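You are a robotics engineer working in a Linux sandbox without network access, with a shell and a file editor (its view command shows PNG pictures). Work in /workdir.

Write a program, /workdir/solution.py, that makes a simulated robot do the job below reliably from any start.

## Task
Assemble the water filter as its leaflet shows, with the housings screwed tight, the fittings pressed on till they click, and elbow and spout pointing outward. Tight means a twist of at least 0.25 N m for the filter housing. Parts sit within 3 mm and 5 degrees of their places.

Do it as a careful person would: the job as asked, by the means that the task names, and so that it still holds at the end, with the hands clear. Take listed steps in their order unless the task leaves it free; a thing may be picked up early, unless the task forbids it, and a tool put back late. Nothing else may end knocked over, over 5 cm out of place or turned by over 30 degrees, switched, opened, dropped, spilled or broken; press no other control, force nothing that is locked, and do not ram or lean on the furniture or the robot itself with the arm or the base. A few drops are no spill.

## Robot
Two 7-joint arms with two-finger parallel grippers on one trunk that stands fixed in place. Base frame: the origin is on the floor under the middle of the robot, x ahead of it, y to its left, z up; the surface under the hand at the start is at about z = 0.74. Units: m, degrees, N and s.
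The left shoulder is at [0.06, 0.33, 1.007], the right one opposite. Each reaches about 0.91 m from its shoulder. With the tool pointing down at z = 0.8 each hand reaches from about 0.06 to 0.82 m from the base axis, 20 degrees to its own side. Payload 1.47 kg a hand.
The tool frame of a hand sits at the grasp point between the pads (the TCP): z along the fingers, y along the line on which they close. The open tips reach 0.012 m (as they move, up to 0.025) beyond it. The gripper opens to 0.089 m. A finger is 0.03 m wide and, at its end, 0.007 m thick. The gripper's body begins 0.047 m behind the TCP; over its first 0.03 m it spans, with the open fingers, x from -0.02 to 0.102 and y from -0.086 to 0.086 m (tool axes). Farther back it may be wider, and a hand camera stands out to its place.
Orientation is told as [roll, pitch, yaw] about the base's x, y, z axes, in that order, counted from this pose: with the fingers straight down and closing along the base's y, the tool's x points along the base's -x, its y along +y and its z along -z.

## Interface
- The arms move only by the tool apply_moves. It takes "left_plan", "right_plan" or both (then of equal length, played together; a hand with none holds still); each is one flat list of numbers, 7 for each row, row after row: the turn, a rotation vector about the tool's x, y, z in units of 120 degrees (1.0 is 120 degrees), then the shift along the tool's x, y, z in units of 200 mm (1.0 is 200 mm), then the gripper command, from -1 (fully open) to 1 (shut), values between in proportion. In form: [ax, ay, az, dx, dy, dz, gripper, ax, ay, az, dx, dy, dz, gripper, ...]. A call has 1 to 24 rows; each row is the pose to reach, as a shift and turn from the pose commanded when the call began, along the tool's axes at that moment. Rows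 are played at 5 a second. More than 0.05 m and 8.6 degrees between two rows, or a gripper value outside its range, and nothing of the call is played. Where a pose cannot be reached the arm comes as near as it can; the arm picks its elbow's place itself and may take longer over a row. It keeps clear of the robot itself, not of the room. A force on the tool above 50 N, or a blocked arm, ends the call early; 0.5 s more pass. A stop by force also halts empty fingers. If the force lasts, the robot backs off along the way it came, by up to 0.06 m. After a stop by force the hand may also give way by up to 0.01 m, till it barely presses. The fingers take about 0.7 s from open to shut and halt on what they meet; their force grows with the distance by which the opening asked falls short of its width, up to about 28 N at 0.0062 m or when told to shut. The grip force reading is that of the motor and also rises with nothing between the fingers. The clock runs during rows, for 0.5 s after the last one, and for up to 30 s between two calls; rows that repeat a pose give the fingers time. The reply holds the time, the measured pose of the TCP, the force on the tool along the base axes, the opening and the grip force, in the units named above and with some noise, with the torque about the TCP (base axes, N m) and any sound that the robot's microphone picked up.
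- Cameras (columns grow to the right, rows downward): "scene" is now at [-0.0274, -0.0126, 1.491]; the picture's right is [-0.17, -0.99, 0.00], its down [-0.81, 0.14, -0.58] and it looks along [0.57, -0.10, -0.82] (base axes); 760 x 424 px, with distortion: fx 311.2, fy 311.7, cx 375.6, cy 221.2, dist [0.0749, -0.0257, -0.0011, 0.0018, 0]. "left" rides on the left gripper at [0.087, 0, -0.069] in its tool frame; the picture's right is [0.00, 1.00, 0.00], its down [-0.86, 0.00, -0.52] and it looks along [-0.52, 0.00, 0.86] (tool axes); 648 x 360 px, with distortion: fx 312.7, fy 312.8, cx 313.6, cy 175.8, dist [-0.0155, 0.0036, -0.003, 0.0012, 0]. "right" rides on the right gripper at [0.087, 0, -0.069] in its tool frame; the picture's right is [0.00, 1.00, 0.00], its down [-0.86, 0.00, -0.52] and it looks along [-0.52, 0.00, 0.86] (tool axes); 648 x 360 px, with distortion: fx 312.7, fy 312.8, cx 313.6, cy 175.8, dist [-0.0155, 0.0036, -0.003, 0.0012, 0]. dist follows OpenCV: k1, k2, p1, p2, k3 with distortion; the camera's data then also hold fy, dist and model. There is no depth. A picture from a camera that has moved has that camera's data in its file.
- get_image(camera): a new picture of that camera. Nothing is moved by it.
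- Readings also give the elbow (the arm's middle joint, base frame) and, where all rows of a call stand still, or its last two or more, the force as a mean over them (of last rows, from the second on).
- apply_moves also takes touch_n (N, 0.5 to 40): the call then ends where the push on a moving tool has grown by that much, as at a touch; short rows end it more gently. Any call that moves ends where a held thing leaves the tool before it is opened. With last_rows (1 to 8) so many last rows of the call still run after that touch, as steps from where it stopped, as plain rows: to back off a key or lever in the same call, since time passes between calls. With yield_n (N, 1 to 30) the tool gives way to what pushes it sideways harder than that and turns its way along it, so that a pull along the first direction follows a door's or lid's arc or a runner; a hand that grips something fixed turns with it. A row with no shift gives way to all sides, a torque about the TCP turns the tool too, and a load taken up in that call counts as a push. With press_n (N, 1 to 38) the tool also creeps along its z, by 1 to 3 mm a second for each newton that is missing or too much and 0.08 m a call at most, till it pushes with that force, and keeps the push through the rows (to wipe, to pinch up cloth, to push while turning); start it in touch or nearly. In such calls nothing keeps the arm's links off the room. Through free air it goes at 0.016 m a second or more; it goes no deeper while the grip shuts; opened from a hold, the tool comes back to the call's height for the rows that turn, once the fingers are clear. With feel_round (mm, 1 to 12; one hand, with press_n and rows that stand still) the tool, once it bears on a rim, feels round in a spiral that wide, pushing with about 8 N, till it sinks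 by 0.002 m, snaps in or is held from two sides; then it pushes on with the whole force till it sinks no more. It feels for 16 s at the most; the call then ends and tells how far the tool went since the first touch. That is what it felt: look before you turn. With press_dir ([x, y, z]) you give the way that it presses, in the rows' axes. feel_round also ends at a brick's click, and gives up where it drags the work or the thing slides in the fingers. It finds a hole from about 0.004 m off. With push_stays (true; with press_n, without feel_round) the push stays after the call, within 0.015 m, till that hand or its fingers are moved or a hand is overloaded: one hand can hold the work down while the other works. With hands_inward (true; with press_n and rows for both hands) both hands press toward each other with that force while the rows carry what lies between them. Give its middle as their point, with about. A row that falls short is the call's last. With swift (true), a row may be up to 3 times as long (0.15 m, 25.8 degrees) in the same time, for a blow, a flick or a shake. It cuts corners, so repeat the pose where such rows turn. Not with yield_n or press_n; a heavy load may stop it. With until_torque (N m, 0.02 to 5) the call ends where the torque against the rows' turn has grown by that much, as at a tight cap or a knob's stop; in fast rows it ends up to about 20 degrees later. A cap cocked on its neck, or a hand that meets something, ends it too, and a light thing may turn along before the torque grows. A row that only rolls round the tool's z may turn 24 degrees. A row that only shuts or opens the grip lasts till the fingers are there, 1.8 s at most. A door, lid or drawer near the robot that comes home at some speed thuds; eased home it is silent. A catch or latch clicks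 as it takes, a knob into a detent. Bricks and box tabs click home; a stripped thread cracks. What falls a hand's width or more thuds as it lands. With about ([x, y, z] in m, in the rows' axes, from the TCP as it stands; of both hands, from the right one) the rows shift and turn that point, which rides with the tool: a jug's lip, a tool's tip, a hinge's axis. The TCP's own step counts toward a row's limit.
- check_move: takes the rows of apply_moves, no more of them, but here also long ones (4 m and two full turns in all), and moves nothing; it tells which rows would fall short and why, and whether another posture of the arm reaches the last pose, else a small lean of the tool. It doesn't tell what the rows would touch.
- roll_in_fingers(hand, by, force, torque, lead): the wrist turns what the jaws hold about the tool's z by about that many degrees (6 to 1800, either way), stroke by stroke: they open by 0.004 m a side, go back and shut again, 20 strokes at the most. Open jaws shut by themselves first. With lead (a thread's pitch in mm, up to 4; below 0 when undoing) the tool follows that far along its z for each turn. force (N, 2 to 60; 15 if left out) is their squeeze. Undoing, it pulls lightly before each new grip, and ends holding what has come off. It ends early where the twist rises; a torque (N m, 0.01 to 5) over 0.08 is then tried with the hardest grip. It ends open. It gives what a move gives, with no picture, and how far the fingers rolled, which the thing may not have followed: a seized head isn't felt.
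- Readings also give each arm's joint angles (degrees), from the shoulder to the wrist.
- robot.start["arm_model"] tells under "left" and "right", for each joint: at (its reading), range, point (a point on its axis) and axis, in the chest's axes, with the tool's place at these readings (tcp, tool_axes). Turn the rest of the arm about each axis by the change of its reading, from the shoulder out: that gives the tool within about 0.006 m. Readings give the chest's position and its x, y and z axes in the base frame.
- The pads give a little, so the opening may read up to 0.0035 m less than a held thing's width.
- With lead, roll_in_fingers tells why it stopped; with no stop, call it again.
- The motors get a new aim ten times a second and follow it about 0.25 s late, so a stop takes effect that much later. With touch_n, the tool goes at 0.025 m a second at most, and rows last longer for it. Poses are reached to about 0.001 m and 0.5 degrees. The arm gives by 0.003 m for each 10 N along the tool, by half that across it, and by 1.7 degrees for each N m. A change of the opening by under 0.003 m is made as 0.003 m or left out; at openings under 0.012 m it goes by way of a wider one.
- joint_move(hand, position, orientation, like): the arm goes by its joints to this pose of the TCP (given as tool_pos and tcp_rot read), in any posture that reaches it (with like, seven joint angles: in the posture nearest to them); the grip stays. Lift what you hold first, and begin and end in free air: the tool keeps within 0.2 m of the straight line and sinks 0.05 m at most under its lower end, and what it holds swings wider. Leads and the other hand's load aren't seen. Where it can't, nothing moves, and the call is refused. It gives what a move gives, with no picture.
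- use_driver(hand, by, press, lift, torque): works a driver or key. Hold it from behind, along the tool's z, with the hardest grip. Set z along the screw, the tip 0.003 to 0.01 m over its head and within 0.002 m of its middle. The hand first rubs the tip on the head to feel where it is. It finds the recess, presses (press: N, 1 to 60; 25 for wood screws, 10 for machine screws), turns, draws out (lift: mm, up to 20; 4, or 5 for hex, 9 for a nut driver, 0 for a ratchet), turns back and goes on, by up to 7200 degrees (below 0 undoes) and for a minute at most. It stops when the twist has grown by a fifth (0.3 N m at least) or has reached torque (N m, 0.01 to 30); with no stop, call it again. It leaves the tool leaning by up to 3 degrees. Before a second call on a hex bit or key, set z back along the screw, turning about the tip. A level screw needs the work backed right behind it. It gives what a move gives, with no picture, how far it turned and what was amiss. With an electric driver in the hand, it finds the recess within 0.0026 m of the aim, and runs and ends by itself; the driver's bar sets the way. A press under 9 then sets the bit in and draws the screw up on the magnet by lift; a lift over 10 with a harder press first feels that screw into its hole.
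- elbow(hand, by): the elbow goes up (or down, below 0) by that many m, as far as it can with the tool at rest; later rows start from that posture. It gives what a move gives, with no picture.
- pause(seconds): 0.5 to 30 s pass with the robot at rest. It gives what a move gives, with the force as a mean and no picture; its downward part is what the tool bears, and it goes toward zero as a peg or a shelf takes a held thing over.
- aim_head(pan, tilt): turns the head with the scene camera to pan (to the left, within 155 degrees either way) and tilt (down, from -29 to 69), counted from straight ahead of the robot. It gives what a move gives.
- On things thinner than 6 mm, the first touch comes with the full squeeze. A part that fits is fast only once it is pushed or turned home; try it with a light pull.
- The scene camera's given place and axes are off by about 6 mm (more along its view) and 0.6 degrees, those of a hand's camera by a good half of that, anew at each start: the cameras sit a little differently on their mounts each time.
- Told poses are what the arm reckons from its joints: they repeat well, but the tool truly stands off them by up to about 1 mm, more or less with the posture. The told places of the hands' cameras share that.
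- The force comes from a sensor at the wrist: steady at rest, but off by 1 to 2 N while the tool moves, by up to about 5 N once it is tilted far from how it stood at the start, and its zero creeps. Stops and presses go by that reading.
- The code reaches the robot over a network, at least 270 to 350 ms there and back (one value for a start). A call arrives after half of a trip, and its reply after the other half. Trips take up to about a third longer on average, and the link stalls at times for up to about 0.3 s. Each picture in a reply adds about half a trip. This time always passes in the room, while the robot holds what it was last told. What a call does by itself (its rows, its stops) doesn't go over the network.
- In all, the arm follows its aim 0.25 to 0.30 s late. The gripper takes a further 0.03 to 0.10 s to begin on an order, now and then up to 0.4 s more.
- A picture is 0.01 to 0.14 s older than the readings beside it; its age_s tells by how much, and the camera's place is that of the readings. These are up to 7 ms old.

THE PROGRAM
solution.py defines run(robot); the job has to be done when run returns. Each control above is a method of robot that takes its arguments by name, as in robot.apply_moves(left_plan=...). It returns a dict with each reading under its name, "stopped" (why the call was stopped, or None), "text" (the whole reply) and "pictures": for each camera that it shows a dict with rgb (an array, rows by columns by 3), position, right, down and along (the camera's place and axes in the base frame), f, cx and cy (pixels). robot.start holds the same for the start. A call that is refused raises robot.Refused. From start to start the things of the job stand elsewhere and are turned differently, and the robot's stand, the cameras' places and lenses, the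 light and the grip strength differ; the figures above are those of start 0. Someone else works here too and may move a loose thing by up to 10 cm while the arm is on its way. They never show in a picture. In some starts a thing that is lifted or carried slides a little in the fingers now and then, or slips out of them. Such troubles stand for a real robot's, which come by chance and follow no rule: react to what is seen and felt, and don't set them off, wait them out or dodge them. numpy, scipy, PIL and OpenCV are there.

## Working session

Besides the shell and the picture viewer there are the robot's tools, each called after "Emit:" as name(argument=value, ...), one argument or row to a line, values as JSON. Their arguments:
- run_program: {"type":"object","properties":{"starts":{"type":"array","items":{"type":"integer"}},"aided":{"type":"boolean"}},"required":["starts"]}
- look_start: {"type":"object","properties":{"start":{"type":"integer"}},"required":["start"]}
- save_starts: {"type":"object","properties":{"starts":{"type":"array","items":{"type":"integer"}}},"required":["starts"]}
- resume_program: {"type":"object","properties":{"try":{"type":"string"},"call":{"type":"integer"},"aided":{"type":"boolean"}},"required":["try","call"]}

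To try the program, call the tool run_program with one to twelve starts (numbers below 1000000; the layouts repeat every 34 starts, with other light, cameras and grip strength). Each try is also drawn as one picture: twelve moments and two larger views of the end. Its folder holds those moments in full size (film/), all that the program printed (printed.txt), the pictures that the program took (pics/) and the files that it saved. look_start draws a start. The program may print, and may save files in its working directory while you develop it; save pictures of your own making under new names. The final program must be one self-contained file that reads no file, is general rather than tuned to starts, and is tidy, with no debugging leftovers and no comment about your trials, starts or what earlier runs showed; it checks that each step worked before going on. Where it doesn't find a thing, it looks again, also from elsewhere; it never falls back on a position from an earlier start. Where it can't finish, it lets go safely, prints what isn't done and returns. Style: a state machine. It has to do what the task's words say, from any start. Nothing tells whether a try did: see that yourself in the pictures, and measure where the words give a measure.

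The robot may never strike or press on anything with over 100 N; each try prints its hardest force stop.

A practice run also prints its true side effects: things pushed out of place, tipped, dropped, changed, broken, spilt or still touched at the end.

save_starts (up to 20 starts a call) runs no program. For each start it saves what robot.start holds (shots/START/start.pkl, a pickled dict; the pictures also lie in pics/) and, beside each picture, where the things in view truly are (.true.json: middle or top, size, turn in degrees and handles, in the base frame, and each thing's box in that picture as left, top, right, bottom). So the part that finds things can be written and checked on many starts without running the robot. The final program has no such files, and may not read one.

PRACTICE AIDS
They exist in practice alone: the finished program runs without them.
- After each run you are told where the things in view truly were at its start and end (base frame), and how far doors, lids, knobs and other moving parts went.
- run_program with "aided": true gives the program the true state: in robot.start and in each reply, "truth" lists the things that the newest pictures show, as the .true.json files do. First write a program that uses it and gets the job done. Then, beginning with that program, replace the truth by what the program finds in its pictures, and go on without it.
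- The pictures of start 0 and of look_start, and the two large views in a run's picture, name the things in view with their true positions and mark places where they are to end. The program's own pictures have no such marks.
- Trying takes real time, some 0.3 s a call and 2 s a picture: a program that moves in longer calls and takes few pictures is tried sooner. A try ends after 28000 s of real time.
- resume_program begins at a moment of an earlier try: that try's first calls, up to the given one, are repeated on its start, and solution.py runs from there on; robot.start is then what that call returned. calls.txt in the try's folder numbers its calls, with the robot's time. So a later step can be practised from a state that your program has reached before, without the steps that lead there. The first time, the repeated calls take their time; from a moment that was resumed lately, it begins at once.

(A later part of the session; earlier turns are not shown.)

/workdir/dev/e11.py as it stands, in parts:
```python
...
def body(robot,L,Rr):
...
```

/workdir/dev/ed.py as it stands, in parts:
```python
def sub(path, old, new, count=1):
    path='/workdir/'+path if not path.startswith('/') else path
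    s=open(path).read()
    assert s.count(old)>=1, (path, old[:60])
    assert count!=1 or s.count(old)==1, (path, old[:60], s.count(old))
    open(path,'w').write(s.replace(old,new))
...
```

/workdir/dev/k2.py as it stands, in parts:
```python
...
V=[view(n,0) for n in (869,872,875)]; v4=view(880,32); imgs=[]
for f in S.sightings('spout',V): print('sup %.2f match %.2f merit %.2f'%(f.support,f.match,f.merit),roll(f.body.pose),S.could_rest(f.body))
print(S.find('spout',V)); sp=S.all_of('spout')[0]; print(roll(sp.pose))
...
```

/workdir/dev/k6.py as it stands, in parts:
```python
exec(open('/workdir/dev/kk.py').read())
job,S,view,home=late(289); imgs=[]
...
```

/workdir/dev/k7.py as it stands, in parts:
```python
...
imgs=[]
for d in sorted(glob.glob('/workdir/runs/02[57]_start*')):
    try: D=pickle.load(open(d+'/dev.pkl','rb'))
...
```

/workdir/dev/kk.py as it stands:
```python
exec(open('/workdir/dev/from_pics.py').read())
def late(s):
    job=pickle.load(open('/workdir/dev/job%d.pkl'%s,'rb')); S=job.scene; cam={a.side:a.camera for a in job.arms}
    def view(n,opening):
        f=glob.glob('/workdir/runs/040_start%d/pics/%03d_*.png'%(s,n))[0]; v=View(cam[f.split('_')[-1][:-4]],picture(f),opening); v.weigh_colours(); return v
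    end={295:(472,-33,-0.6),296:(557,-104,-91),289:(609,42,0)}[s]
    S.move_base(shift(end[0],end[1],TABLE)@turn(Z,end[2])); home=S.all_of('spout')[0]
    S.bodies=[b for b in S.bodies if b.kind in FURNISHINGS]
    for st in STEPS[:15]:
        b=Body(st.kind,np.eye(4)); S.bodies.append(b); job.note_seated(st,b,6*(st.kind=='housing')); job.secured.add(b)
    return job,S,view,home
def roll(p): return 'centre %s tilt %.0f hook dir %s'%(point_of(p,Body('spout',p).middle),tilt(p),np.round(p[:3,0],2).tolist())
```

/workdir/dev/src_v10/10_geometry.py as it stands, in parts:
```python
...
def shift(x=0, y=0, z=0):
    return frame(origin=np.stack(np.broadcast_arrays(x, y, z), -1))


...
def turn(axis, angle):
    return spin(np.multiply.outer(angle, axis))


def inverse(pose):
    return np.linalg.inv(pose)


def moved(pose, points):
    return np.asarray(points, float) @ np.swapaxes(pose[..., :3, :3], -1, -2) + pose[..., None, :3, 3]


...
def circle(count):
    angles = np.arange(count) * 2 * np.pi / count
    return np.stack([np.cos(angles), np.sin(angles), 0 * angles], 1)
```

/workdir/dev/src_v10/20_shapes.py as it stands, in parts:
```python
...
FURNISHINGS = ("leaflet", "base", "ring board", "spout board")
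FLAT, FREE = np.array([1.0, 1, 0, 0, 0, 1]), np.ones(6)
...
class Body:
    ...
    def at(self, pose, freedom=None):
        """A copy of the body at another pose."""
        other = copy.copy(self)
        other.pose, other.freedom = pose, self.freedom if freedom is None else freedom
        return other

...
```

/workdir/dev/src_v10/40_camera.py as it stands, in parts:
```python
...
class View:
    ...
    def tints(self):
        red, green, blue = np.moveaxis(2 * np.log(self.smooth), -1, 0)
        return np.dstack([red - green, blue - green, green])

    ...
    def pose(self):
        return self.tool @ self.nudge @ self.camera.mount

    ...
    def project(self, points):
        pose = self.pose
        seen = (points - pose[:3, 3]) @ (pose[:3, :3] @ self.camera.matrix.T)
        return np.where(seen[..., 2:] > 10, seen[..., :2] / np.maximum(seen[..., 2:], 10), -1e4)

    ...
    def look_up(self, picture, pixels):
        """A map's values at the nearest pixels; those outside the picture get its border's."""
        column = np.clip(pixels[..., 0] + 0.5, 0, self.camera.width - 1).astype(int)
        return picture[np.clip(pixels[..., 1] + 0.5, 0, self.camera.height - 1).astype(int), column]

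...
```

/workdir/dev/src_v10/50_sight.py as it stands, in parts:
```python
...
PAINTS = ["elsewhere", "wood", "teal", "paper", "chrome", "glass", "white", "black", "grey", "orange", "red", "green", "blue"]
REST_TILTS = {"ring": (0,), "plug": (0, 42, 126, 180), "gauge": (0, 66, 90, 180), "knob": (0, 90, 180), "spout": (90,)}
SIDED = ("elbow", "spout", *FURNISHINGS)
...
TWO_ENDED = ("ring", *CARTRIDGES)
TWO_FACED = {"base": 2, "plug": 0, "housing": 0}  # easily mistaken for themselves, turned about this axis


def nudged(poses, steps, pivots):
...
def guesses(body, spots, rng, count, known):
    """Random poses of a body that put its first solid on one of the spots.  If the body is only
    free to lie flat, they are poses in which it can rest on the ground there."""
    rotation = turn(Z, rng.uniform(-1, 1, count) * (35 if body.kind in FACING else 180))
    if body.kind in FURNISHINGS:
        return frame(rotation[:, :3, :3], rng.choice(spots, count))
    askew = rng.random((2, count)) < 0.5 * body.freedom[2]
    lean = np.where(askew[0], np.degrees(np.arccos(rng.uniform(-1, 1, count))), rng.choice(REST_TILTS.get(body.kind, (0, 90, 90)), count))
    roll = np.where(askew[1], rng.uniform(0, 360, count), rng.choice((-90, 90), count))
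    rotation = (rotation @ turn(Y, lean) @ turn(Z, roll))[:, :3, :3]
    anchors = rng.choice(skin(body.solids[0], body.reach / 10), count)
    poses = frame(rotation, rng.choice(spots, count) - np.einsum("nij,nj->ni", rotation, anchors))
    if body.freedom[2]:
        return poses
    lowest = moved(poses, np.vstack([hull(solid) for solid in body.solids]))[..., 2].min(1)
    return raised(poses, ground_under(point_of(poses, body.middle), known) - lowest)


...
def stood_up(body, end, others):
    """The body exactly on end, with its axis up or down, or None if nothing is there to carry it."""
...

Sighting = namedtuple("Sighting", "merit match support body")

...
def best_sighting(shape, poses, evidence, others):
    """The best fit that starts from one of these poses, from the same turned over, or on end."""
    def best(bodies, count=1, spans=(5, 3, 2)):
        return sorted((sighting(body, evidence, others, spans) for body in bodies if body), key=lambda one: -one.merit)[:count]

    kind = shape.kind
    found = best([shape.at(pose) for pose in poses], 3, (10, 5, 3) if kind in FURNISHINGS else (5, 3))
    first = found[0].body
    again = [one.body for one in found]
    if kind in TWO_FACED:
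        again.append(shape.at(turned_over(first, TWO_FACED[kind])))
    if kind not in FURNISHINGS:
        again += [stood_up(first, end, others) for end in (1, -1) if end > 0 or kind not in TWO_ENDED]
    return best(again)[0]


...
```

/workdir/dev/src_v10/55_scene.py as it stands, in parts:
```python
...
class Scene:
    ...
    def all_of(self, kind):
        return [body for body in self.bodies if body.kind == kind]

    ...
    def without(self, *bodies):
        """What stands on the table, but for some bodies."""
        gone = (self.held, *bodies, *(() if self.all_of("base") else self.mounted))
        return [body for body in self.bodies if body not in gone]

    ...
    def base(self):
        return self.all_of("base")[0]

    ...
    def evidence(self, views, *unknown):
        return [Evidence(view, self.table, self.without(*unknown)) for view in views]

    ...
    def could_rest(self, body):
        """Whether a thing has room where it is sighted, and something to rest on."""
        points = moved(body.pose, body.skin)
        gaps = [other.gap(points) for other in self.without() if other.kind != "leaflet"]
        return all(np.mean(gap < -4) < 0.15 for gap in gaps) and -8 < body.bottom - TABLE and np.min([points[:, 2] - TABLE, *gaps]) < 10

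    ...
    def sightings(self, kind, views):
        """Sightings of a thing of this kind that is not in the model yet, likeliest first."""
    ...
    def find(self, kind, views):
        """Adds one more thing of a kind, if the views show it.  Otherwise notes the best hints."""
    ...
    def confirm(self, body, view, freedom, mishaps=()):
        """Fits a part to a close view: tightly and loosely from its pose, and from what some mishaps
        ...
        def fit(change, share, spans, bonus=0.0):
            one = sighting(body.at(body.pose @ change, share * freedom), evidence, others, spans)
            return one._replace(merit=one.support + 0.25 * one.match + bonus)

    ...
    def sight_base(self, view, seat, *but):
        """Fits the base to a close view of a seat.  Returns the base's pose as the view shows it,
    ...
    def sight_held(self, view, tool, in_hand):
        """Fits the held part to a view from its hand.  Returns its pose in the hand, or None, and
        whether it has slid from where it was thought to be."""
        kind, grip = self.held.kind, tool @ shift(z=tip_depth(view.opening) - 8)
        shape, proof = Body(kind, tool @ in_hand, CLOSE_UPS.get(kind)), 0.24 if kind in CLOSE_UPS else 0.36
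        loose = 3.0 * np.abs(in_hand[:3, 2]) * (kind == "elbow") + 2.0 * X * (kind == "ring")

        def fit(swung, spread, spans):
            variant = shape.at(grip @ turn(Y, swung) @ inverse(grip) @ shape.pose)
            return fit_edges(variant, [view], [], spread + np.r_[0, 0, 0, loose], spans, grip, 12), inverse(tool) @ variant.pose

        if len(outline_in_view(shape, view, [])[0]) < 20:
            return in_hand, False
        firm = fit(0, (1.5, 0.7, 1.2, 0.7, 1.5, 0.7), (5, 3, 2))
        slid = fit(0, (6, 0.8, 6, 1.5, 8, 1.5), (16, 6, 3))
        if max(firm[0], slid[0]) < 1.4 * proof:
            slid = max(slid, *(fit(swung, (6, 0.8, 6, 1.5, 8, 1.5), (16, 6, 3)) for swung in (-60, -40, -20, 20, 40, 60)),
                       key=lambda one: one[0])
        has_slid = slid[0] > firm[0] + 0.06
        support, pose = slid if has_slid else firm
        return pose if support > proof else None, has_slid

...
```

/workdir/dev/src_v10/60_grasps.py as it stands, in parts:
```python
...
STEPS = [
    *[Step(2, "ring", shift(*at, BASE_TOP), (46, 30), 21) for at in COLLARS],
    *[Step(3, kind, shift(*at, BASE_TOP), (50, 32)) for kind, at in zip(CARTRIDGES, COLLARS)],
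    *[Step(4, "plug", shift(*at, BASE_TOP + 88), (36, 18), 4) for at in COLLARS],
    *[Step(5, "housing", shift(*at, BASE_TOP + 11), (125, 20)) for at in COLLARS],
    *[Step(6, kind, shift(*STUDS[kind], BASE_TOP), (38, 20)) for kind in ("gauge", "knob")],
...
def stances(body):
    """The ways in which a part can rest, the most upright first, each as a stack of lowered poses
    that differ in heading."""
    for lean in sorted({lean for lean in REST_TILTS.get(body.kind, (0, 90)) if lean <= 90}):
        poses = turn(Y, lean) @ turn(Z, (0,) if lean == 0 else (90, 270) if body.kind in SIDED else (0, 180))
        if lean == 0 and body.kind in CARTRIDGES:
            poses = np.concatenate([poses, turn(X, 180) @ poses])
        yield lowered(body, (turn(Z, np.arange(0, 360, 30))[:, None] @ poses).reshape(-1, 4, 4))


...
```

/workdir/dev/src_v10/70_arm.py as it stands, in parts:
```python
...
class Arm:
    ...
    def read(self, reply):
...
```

View /workdir/view/a.png

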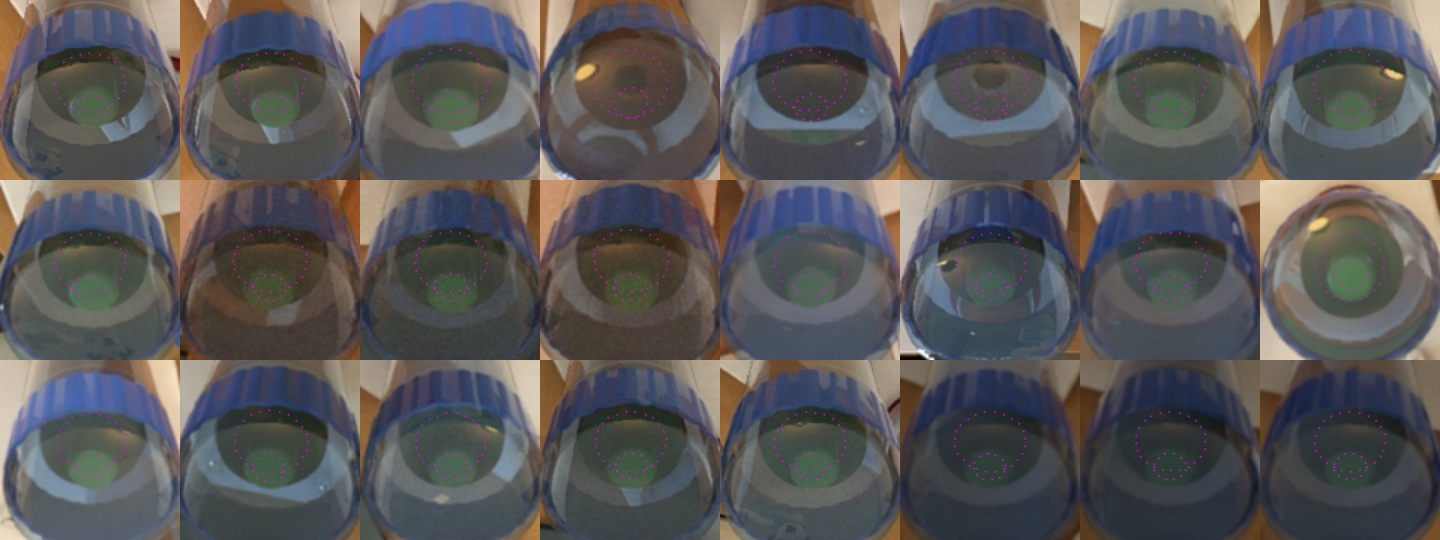

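```bash
cd /workdir; export OMP_NUM_THREADS=1 OPENBLAS_NUM_THREADS=1; cat > /tmp/e.py <<'E'
exec(open('/workdir/dev/ed.py').read())
s='src/50_sight.py'
sub(s,'''REST_TILTS = {"ring": (0,), "plug": (0, 42, 126, 180), "gauge": (0, 66, 90, 180), "knob": (0, 90, 180), "spout": (90,)}''',
'''ARCH = 62  # the tilt at which the spout rests on its foot and its mouth
REST_TILTS = {"ring": (0,), "plug": (0, 42, 126, 180), "gauge": (0, 66, 90, 180), "knob": (0, 90, 180), "spout": (ARCH, 90, 90)}''')
sub(s,'''rng.choice((-90, 90), count))
''','''rng.choice((-90, 90), count) * (lean != ARCH))
''')
sub(s,'''Sighting = namedtuple(''','''def shows_plug(view, plug):
    """Whether a view through the top of a housing shows the tip of the plug, greener than its surroundings."""
    green = -view.tints()[..., :2].mean(-1)
    tip, around = (view.look_up(green, view.project(moved(plug.pose, 30 * Z + radius * circle(16)))) for radius in (4, 20))
    return np.median(tip) - np.median(around) > 0.06


Sighting = namedtuple(''')
sub(s,'''    if kind not in FURNISHINGS:
        again += [stood_up(''','''    if kind == "spout":
        again += [first.at(first.pose @ roll, FREE) for roll in SPOUT_ROLLS]
    elif kind not in FURNISHINGS:
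        again += [stood_up(''')
sub(s,'''from the same turned over, or on end."""''','''from the same turned over, rolled or on end."""''')
sub(s,'''turned about this axis
''','''turned about this axis
SPOUT_ROLLS = turn(Z, np.arange(20, 360, 20))
''')
sub('src/60_grasps.py','''(0,) if lean == 0 else''','''(0,) if lean in (0, ARCH) else''')
s='src/55_scene.py'
sub(s,'''        def fit(swung, spread, spans):
            variant = shape.at(grip @ turn(Y, swung) @ inverse(grip) @ shape.pose)''','''        def fit(swung, spread, spans, sunk=0):
            variant = shape.at(shift(z=-sunk) @ grip @ turn(Y, swung) @ inverse(grip) @ shape.pose)''')
sub(s,'''        slid = fit(0, (6, 0.8, 6, 1.5, 8, 1.5), (16, 6, 3))
''','''        slid = max(fit(0, (6, 0.8, 6, 1.5, 8, 1.5), (16, 6, 3)),
                   *(fit(0, (2.5, 0.8, 3, 1, 2, 1), (7, 4, 2), sunk) for sunk in (7, 14, 21)), key=lambda one: one[0])
''')
E
python /tmp/e.py; sed -i 's/^        out.append(.*$/        out.append("%.2f"%(lambda g:np.median(v.look_up(g,v.project(moved(seat,30*Z+4*circle(16)))))-np.median(v.look_up(g,v.project(moved(seat,30*Z+20*circle(16))))))(-v.tints()[...,:2].mean(-1)))/' dev/k7.py; sed -i 's/02\[57\]_start/02[3567]_start/' dev/k7.py
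timeout 300 python dev/k7.py > /tmp/k7.txt 2>&1 &
cat > dev/k8.py <<'E'
exec(open('/workdir/dev/kk.py').read())
for s,ns,close in ((296,((869,0),(872,0),(875,0)),880),(295,((828,32),(831,32),(834,32)),838)):
    job,S,view,home=late(s); V=[view(*n) for n in ns]; ev=S.evidence(V); known=S.without()
    fs=list(S.sightings('spout',V))
    for f in fs: print('sup %.2f match %.2f merit %.2f'%(f.support,f.match,f.merit),roll(f.body.pose),S.could_rest(f.body),f.body.freedom)
    S.find('spout',V); sp=S.all_of('spout')[0]; v=view(close,32); print(S.confirm(sp,v,sp.freedom*(1,1,.25,.3,.3,1),SPOUT_ROLLS),roll(sp.pose))
job,S,view,home=late(289); v=view(560,68); S.sight_base(v,STEPS[9].seat)
for st in STEPS[6:8]:
    seat=S.base.pose@st.seat; g=-v.tints()[...,:2].mean(-1); print(np.median(v.look_up(g,v.project(moved(seat,30*Z+4*circle(16)))))-np.median(v.look_up(g,v.project(moved(seat,30*Z+20*circle(16))))))
E
time python dev/k8.py; wait; cat /tmp/k7.txt | tr '\n' ';'
```

```text
sup 0.18 match -0.02 merit 0.02 centre [ 516.7 -449.6  836.2] tilt 2 hook dir [0.39, 0.92, 0.02] True [0.5 0.5 0.1 0.3 0.3 1. ]
sup 0.41 match 0.48 merit 0.12 centre [ 485.1 -352.8  770.5] tilt 61 hook dir [-0.15, 0.47, -0.87] True [1. 1. 1. 1. 1. 1.]
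sup 0.39 match 0.46 merit 0.12 centre [ 485.6 -352.9  771.4] tilt 60 hook dir [-0.17, 0.47, -0.87] True [1. 1. 1. 1. 1. 1.]
sup 0.42 match 0.30 merit 0.11 centre [ 880.4 -255.6  781.2] tilt 88 hook dir [-0.18, -0.02, 0.98] True [1. 1. 1. 1. 1. 1.]
sup 0.40 match 0.43 merit 0.11 centre [ 494.7 -350.7  772.1] tilt 61 hook dir [0.16, 0.54, -0.83] True [1. 1. 1. 1. 1. 1.]
sup 0.37 match 0.12 merit 0.07 centre [ 479.9 -306.6  805.1] tilt 128 hook dir [-0.44, 0.88, 0.17] True [1. 1. 1. 1. 1. 1.]
True centre [ 505.5 -380.   826.4] tilt 61 hook dir [0.44, -0.35, 0.83]
sup 0.20 match -0.02 merit 0.03 centre [ 487.8 -352.   836.2] tilt 1 hook dir [-0.37, 0.93, 0.01] True [0.5 0.5 0.1 0.3 0.3 1. ]
sup 0.49 match 0.48 merit 0.15 centre [ 583.4 -307.1  767.8] tilt 62 hook dir [0.32, -0.35, -0.88] True [1. 1. 1. 1. 1. 1.]
sup 0.48 match 0.48 merit 0.15 centre [ 583.4 -307.1  767.7] tilt 62 hook dir [0.32, -0.35, -0.88] True [1. 1. 1. 1. 1. 1.]
sup 0.22 match -0.01 merit 0.03 centre [ 567.8 -385.1  775.9] tilt 111 hook dir [0.32, 0.95, 0.02] True [1. 1. 1. 1. 1. 1.]
sup 0.49 match 0.48 merit 0.15 centre [ 583.4 -307.1  767.8] tilt 62 hook dir [0.32, -0.35, -0.88] True [1. 1. 1. 1. 1. 1.]
sup 0.29 match 0.07 merit 0.05 centre [ 372.  -120.9  750.2] tilt 89 hook dir [0.75, 0.66, 0.0] False [1. 1. 1. 1. 1. 1.]
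True centre [ 584.1 -307.6  767.7] tilt 62 hook dir [0.33, -0.34, -0.88]
0.0105673075
0.28583753
023_start68 0.20 0.18 0.22;023_start69 0.19 0.15 0.18;023_start70 0.32 0.27 0.28;023_start71 0.26 0.25 0.27;023_start72 0.23 0.25 0.21;023_start73 0.23 0.28 0.26;023_start74 0.24 0.26 0.25;023_start75 0.30 0.27 0.19;023_start76 0.23 0.27 0.25;023_start77 0.16 0.25 0.24;023_start78 0.27 0.25 0.18;023_start79 0.24 0.20 0.21;025_start103 0.28 0.27 0.28;025_start104 -0.00 0.02 0.00;025_start105 0.24 0.25 0.24;025_start108 0.26 0.29 0.27;025_start113 0.21 0.16 0.21;025_start80 0.35 0.25 0.25;025_start81 0.23 0.24 0.25;025_start82 0.23 0.23 0.23;025_start83 0.22 0.23 0.27;025_start84 0.35 0.24 0.27;025_start87 0.20 0.19 0.20;025_start88 0.25 0.28 0.26;026_start104 0.32 0.28 0.28;026_start80 0.34 0.24 0.26;026_start83 0.24 0.25 0.28;026_start85 0.25 0.23 0.24;026_start86 0.23 0.19 0.24;026_start89 0.23 0.26 0.22;026_start90 0.22 0.22 0.21;026_start91 0.20 0.20 0.18;026_start92 0.25 0.28 0.28;026_start93 0.24 0.28 0.27;026_start94 0.21 0.22 0.20;026_start95 0.26 0.24 0.26;027_start100 0.26 0.26 0.25;027_start101 0.30 0.30 0.25;027_start102 0.24 0.23 0.25;027_start106 0.23 0.28 0.24;027_start107 0.24 0.26 0.28;027_start109 0.21 0.22 0.23;027_start90 0.22 0.22 0.21;027_start92 0.24 0.28 0.27;027_start93 0.24 0.26 0.25;027_start96 0.27 0.24 0.29;027_start97 0.23 0.25 0.23;027_start98 0.21 0.24 0.22;real	0m36.654s
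user	1m4.889s
sys	0m2.095s
```

```bash
cd /workdir; ls src dev | head -100; wc -l src/*; cat dev/wrap.py; cat dev/build.sh
```

```text
dev:
ba.py
ba2.py
build.sh
cam.py
case.py
colours.pkl
colours.py
drop.py
drop2.py
drop3.py
dump.py
e1.py
e10.py
e11.py
e2.py
e3.py
e4.py
e5.py
e6.py
e7.py
e8.py
e9.py
ed.py
eng0.py
final_v10.py
from_pics.py
h1.py
h2.py
h3.py
h4.py
h5.py
h6.py
h7.py
h8.py
held_carbon.pkl
held_elbow.pkl
held_eval.py
held_gauge.pkl
held_housing.pkl
held_knob.pkl
held_plug.pkl
held_resin.pkl
held_ring.pkl
held_sediment.pkl
held_set.py
held_spout.pkl
job289.pkl
job295.pkl
job296.pkl
k1.py
k2.py
k3.py
k4.py
k5.py
k6.py
k7.py
k8.py
kin.py
kk.py
lg.py
lib0.py
lib1.py
lib2.py
load.py
m1.py
m2.py
m3.py
m4.py
mk.sh
mont.py
ortho.py
ref.py
res.py
res_pics.py
shapefit.py
sheet.py
src_v1
src_v10
src_v2
src_v3
src_v4
src_v5
src_v6
src_v7
src_v8
src_v9
stats.py
survey_prog.py
t1.py
t1.sh
t2.py
t3.py
t3.sh
t4.py
t4.sh
tosurvey.py
truth.py
vs.pkl
vs0.pkl
    18 src/00_head.py
   115 src/10_geometry.py
   191 src/20_shapes.py
   154 src/30_kinematics.py
   184 src/40_camera.py
   412 src/50_sight.py
   227 src/55_scene.py
   124 src/60_grasps.py
   315 src/65_planner.py
   218 src/68_tasks.py
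   113 src/70_arm.py
   583 src/80_job.py
  2654 total


# ======== development wrapper (not part of the final program) ========
import pickle, time, io, os, sys, traceback, base64, zlib
np.set_printoptions(precision=1, suppress=True, linewidth=200)
DEV = dict(calls=0, t=0.0, log=[], snaps=[], pics=0, truth=None, notes=[])
T0 = time.time()
class Spy:
    def __init__(s, robot): s.r = robot; s.start = robot.start; s.Refused = robot.Refused; s.note('start', {}, robot.start)
    def note(s, n, kw, r):
        DEV['t'] = r.get('time_s', DEV['t'])
        if r.get('truth') is not None and n == 'get_image': DEV['truth'] = r['truth']
        q = dict(r)
        if q.get('pictures'): q['pictures'] = {k: dict(p, rgb=cv2.imencode('.png', np.ascontiguousarray(p['rgb']), [cv2.IMWRITE_PNG_COMPRESSION, 1])[1]) for k, p in q['pictures'].items() if k != 'scene'}
        DEV['log'].append((n, kw, q))
        extra = [l[:150] for l in r.get('text', '').split('\n') if n not in ('get_image', 'start') and not l.startswith(('left_', 'right_', 'chest', 'head', 'time', 'left joints', 'right joints', 'stops so', 'truth', 'hardest'))]
        if extra: print('     !', DEV['calls'], n, {k: v for k, v in kw.items() if 'plan' not in k and k not in ('like', 'position', 'orientation', 'press_dir')}, [e.split('; the commanded')[0] for e in extra])
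    def __getattr__(s, n):
        f = getattr(s.r, n)
        def g(**kw):
            try: r = f(**kw)
            except s.Refused as e:
                DEV['log'].append((n, kw, str(e))); print('     ! REFUSED', n, e); raise
            DEV['calls'] += 1; s.note(n, kw, r); return r
        return g
class _P(pickle.Pickler):
    def persistent_id(s, o):
        if isinstance(o, Spy): return ('robot',)
        if isinstance(o, View): return ('view', o.number, o.side, o.opening, o.camera, o.nudge)
        if isinstance(o, Step): return ('step', [*STEPS, ONTO_STUD].index(o))
        if isinstance(o, Body): return None
        if isinstance(o, np.ndarray) and o.size > 200:
            for k, v in SKINS.items():
                if o is v: return ('skin', k)
            if o.shape == (360, 648): return ('none',)
        if isinstance(o, list):
            for k, v in SHAPES.items():
                if o is v: return ('shape', k)
        if isinstance(o, type) and o.__module__ == Job.__module__ and o.__name__ in globals(): return ('class', o.__name__)
def snap(job):
    b = io.BytesIO(); _P(b, 2).dump(job); return b.getvalue()
def unsnap(data, robot, log=None):
    class U(pickle.Unpickler):
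        def persistent_load(s, p):
            if p[0] == 'robot': return robot
            if p[0] == 'view': return ('VIEW',) + tuple(p[1:])
            if p[0] == 'step': return [*STEPS, ONTO_STUD][p[1]]
            if p[0] == 'skin': return SKINS[p[1]]
            if p[0] == 'shape': return SHAPES[p[1]]
            if p[0] == 'class': return globals()[p[1]]
    job = U(io.BytesIO(data)).load()
    pics = job.lenses
    for arm in job.arms: arm.camera.maps = Camera(dict(pics[arm.side], rgb=np.zeros((360, 648, 3), np.uint8))).maps
    views, job.views = job.views, []
    if log is not None:
        for _, number, side, opening, camera, *nudge in views:
            p = dict(log[number][2]['pictures'][side]); p['rgb'] = cv2.imdecode(p['rgb'], 1)
            v = View(camera, p, opening); v.number, v.side, v.nudge = number, side, (nudge or [np.eye(4)])[0]
            if camera.wood is not None: v.weigh_colours()
            job.views.append(v)
    return job
def _patch(owner, name):
    def deco(w):
        old = getattr(owner, name) if owner else globals()[name]
        @functools.wraps(old)
        def new(*a, **k): return w(old, *a, **k)
        setattr(owner, name, new) if owner else globals().__setitem__(name, new)
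    return deco
@_patch(Arm, 'look')
def _(old, arm):
    v = old(arm); v.number, v.side = len(DEV['log']) - 1, arm.side; return v
def _state(name):
    @_patch(Job, name)
    def _(old, job):
        DEV['snaps'].append((name, DEV['calls'], len(DEV['log']), snap(job))); t = time.process_time()
        a, k = job.arm, job.task
        if name in ('reach', 'carry') and (name == 'reach' or k.plan.pick is None):
            print('== %s %s %s cost %.1f lean %s/%.0f w%.0f at %s tilt %.0f' % (k.arm.side, k.body.kind, 'step %d' % [*STEPS, ONTO_STUD].index(k.step) if k.step else 'ASIDE %s tilt %.0f' % (k.goal[:3, 3], tilt(k.goal)), k.plan.cost,
                  '%.0f' % (180 - tilt(k.plan.pick.tool)) if k.plan.pick else '-', 180 - tilt(k.plan.place.tool), k.plan.grasp.width, k.body.centre, tilt(k.body.pose)))
        extra = ''
        if name == 'decide' and job.scene.all_of('base') and job.open_steps() and job.open_steps()[0].stage > globals().get('LAST_STAGE', 9): return job.finish
        if name == 'decide' and (DEV['t'] > globals().get('CAP', 2600) or time.time() - T0 > globals().get('REAL_CAP', 3300)): DEV['notes'].append('CAP'); return job.finish
        if name == 'decide' and 'ON_DECIDE' in globals(): ON_DECIDE(job)
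        if name == 'withdraw': extra = 'turned %.0f' % job.screwing.turned; DEV['notes'].append('T%.0f/%.2f' % (job.screwing.turned, a.torque[2]))
        if name in ('lay_down', 'give_up'): DEV['notes'].append(name)
        if name in ('press', 'release'): extra = 'height %.1f F %s' % (job.height(), a.force - job.idle_force)
        if name in ('carry', 'release'): extra += ' w %.1f' % a.width
        if name in ('hunt', 'give_up'): extra = 'missing %s' % job.scene.missing()
        print('%6.0f s call %d snap %d %s %s' % (DEV['t'], DEV['calls'], len(DEV['snaps']) - 1, name, extra))
        try: return old(job)
        finally:
            if time.process_time() - t > 6: print('     cpu %.0f s' % (time.process_time() - t))
for _n in 'survey hunt inspect decide replan reach shove grasp carry align insert press release tamp check straddle stroke tighten withdraw recover lay_down give_up finish'.split(): _state(_n)
LAST = dict(support=0, match=0)
@_patch(None, 'fit_edges')
def _(old, body, *a, **k):
    before, c = body.pose, body.centre; s = old(body, *a, **k); LAST.setdefault('all', []).append(s); LAST.update(support=s, before=before, after=body.pose, shift=body.centre - c); return s
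@_patch(None, 'sighting')
def _(old, *a, **k):
    o = old(*a, **k); LAST['match'] = o.match; return o
def _true(body):
    names = {'base': 'base', 'knob': 'knob', 'gauge': 'gauge'}
    c = [t for t in DEV['truth'] or [] if body.kind in t['name'] and 'centre' in t and not (body.kind != 'plug' and 'plug' in t['name'])]
    if not c: return ''
    t = min(c, key=lambda t: norm(1000 * np.array(t['centre']) - body.centre))
    return 'truth-est %s tilt %s/%.0f' % (1000 * np.array(t['centre']) - body.centre, t['tilt'], tilt(body.pose))
@_patch(Scene, 'confirm')
def _(old, scene, body, view, *a):
    LAST['all'] = []; before, c = body.pose, body.centre; r = old(scene, body, view, *a)
    print('     confirm', body.kind, r, 'sup %.2f match %.2f' % (max(LAST['all']), LAST['match']), body.centre - c, rotation_vector(body.pose @ inverse(before)), _true(body)); return r
@_patch(Scene, 'sight_base')
def _(old, scene, view, seat, *but):
    LAST['support'] = -1; r = old(scene, view, seat, *but)
    if LAST['support'] < 0: print('     base not in view'); return r
    print('     base sup %.2f' % LAST['support'], ((LAST['after'] - LAST['before']) @ seat)[:3, 3], np.round(rotation_vector(LAST['after'] @ inverse(LAST['before'])), 2).tolist(), _true(scene.base)); return r
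@_patch(Scene, 'sight_held')
def _(old, scene, view, tool, in_hand):
    LAST['all'] = []; r = old(scene, view, tool, in_hand); m = scene.held.middle
    print('     held sup', ' '.join('%.2f' % x for x in LAST['all']), 'SLID' if r[1] else '', *(['NONE'] if r[0] is None else [point_of(r[0], m) - point_of(in_hand, m), rotation_vector(r[0] @ inverse(in_hand)), _true(scene.held.at(tool @ r[0]))]), 'log', view.number); return r
@_patch(Scene, 'find')
def _(old, scene, kind, views):
    r = old(scene, kind, views)
    if not r or DEV['snaps'][-1][0] != 'survey': print('     find', kind, r, scene.bodies[-1].centre if r else np.ravel(scene.hints[kind]).astype(int), 'sup %.2f match %.2f' % (LAST['support'], LAST['match']), _true(scene.bodies[-1]) if r else '')
    return r
@_patch(Arm, 'follow')
def _(old, arm, poses, **o):
    p = arm.pose; r = old(arm, poses, **o)
    if 'until_torque' in o or 'press_n' in o or DEV['snaps'][-1][0] == 'tighten': print('     %s' % {k: v for k, v in o.items() if k != 'press_dir'}, 'turned %.0f' % (90 - heading(arm.pose @ inverse(p) @ turn(Z, 90))), 'moved', arm.pose[:3, 3] - p[:3, 3], 'F', arm.force, 'Tz %.2f' % arm.torque[2], 'w %.1f' % arm.width)
    return r
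@_patch(Planner, 'route')
def _(old, planner, goal, spheres, room, loaded):
    r = old(planner, goal, spheres, room, loaded)
    if r is None or len(r) > 1: print('     route room', room, None if r is None else len(r))
    return r
SEATS = {'sealing ring': [(x, 32, 778) for x in (-87, 0, 87)], 'sediment cartridge': [(-87, 32, 826)], 'carbon cartridge': [(0, 32, 826)], 'resin cartridge': [(87, 32, 826)],
         'cartridge plug': [(x, 32, 879) for x in (-87, 0, 87)], 'filter housing': [(x, 32, 843) for x in (-87, 0, 87)], 'pressure gauge': [(-40, -50, 793)], 'flow knob': [(35, -50, 788)], 'inlet elbow': [(-117, -50, 792)]}
def verdict(truth):
    base = [t for t in truth or [] if t['name'] == 'filter base']
    if not base: return 'no truth'
    B = shift(*(1000 * np.array(base[0]['centre'][:2])), 0) @ turn(Z, base[0]['yaw']); out = []
    for name, seats in SEATS.items():
        P = [(point_of(inverse(B), 1000 * np.array(t['centre'])), t) for t in truth if t['name'] == name]
        for s in seats:
            d, t = min(((norm(p - s), t) for p, t in P), key=lambda x: x[0], default=(999, None))
            if d > 2.6 or min(t['tilt'], 180 - t['tilt']) > 3: out.append('%s %.0f' % (name.split()[0 if 'cartridge' in name[4:] else 1], d))
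            elif 'elbow' in name: out.append('(elbow yaw %.0f)' % wrapped(t['yaw'] - base[0]['yaw'] - 180))
    return ' '.join(out)
def run(robot):
    t0 = time.time(); spy = Spy(robot); real_out, sys.stdout = sys.stdout, open('trace.txt', 'w', buffering=1); end = ''
    try:
        if 'RESUME' in globals():
            name, data = RESUME; job = unsnap(zlib.decompress(base64.b64decode(data)), spy); DEV['calls'] = RESUME_CALL
            for arm in job.arms:
                if arm.side + '_tcp_rot' in robot.start: arm.read(robot.start)
        else:
            name, job = 'survey', Job(spy)
            job.lenses = {k: {a: b for a, b in p.items() if a != 'rgb'} for k, p in robot.start['pictures'].items()}
            for v, a in zip(job.views, job.arms): v.number, v.side = 0, a.side
        if 'TWEAK' in globals(): TWEAK(job)
        job.run(getattr(job, name))
        if robot.start.get('truth') is not None and 'LAST_STAGE' not in globals():
            end = verdict(robot.get_image(camera='scene').get('truth'))
    except Exception: traceback.print_exc(file=sys.stdout); end = 'CRASH ' + traceback.format_exc()[-300:]
    finally:
        print('VERDICT', end, DEV['notes']); sys.stdout.close(); sys.stdout = real_out; lines = open('trace.txt').read().split('\n')
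        pickle.dump(DEV, open('dev.pkl', 'wb'))
        print('%d mishaps;' % sum(l.startswith('While') for l in lines), [l[:40] for l in lines if l.startswith(('Not done', 'The filter'))], [n for n in DEV['notes'] if n[:4] in ('FAIL', 'CAP')], end, 'real %.0f s, sim %.0f s' % (time.time() - t0, DEV['t']))
#!/bin/bash
# build.sh [final | extra files...]
cd /workdir
if [ "$1" = final ]; then cat src/[0-9]*.py > solution.py; else cat src/[0-9]*.py dev/wrap.py "$@" > solution.py; fi
python -c "compile(open('solution.py').read(),'solution.py','exec')" && wc -l solution.py
```

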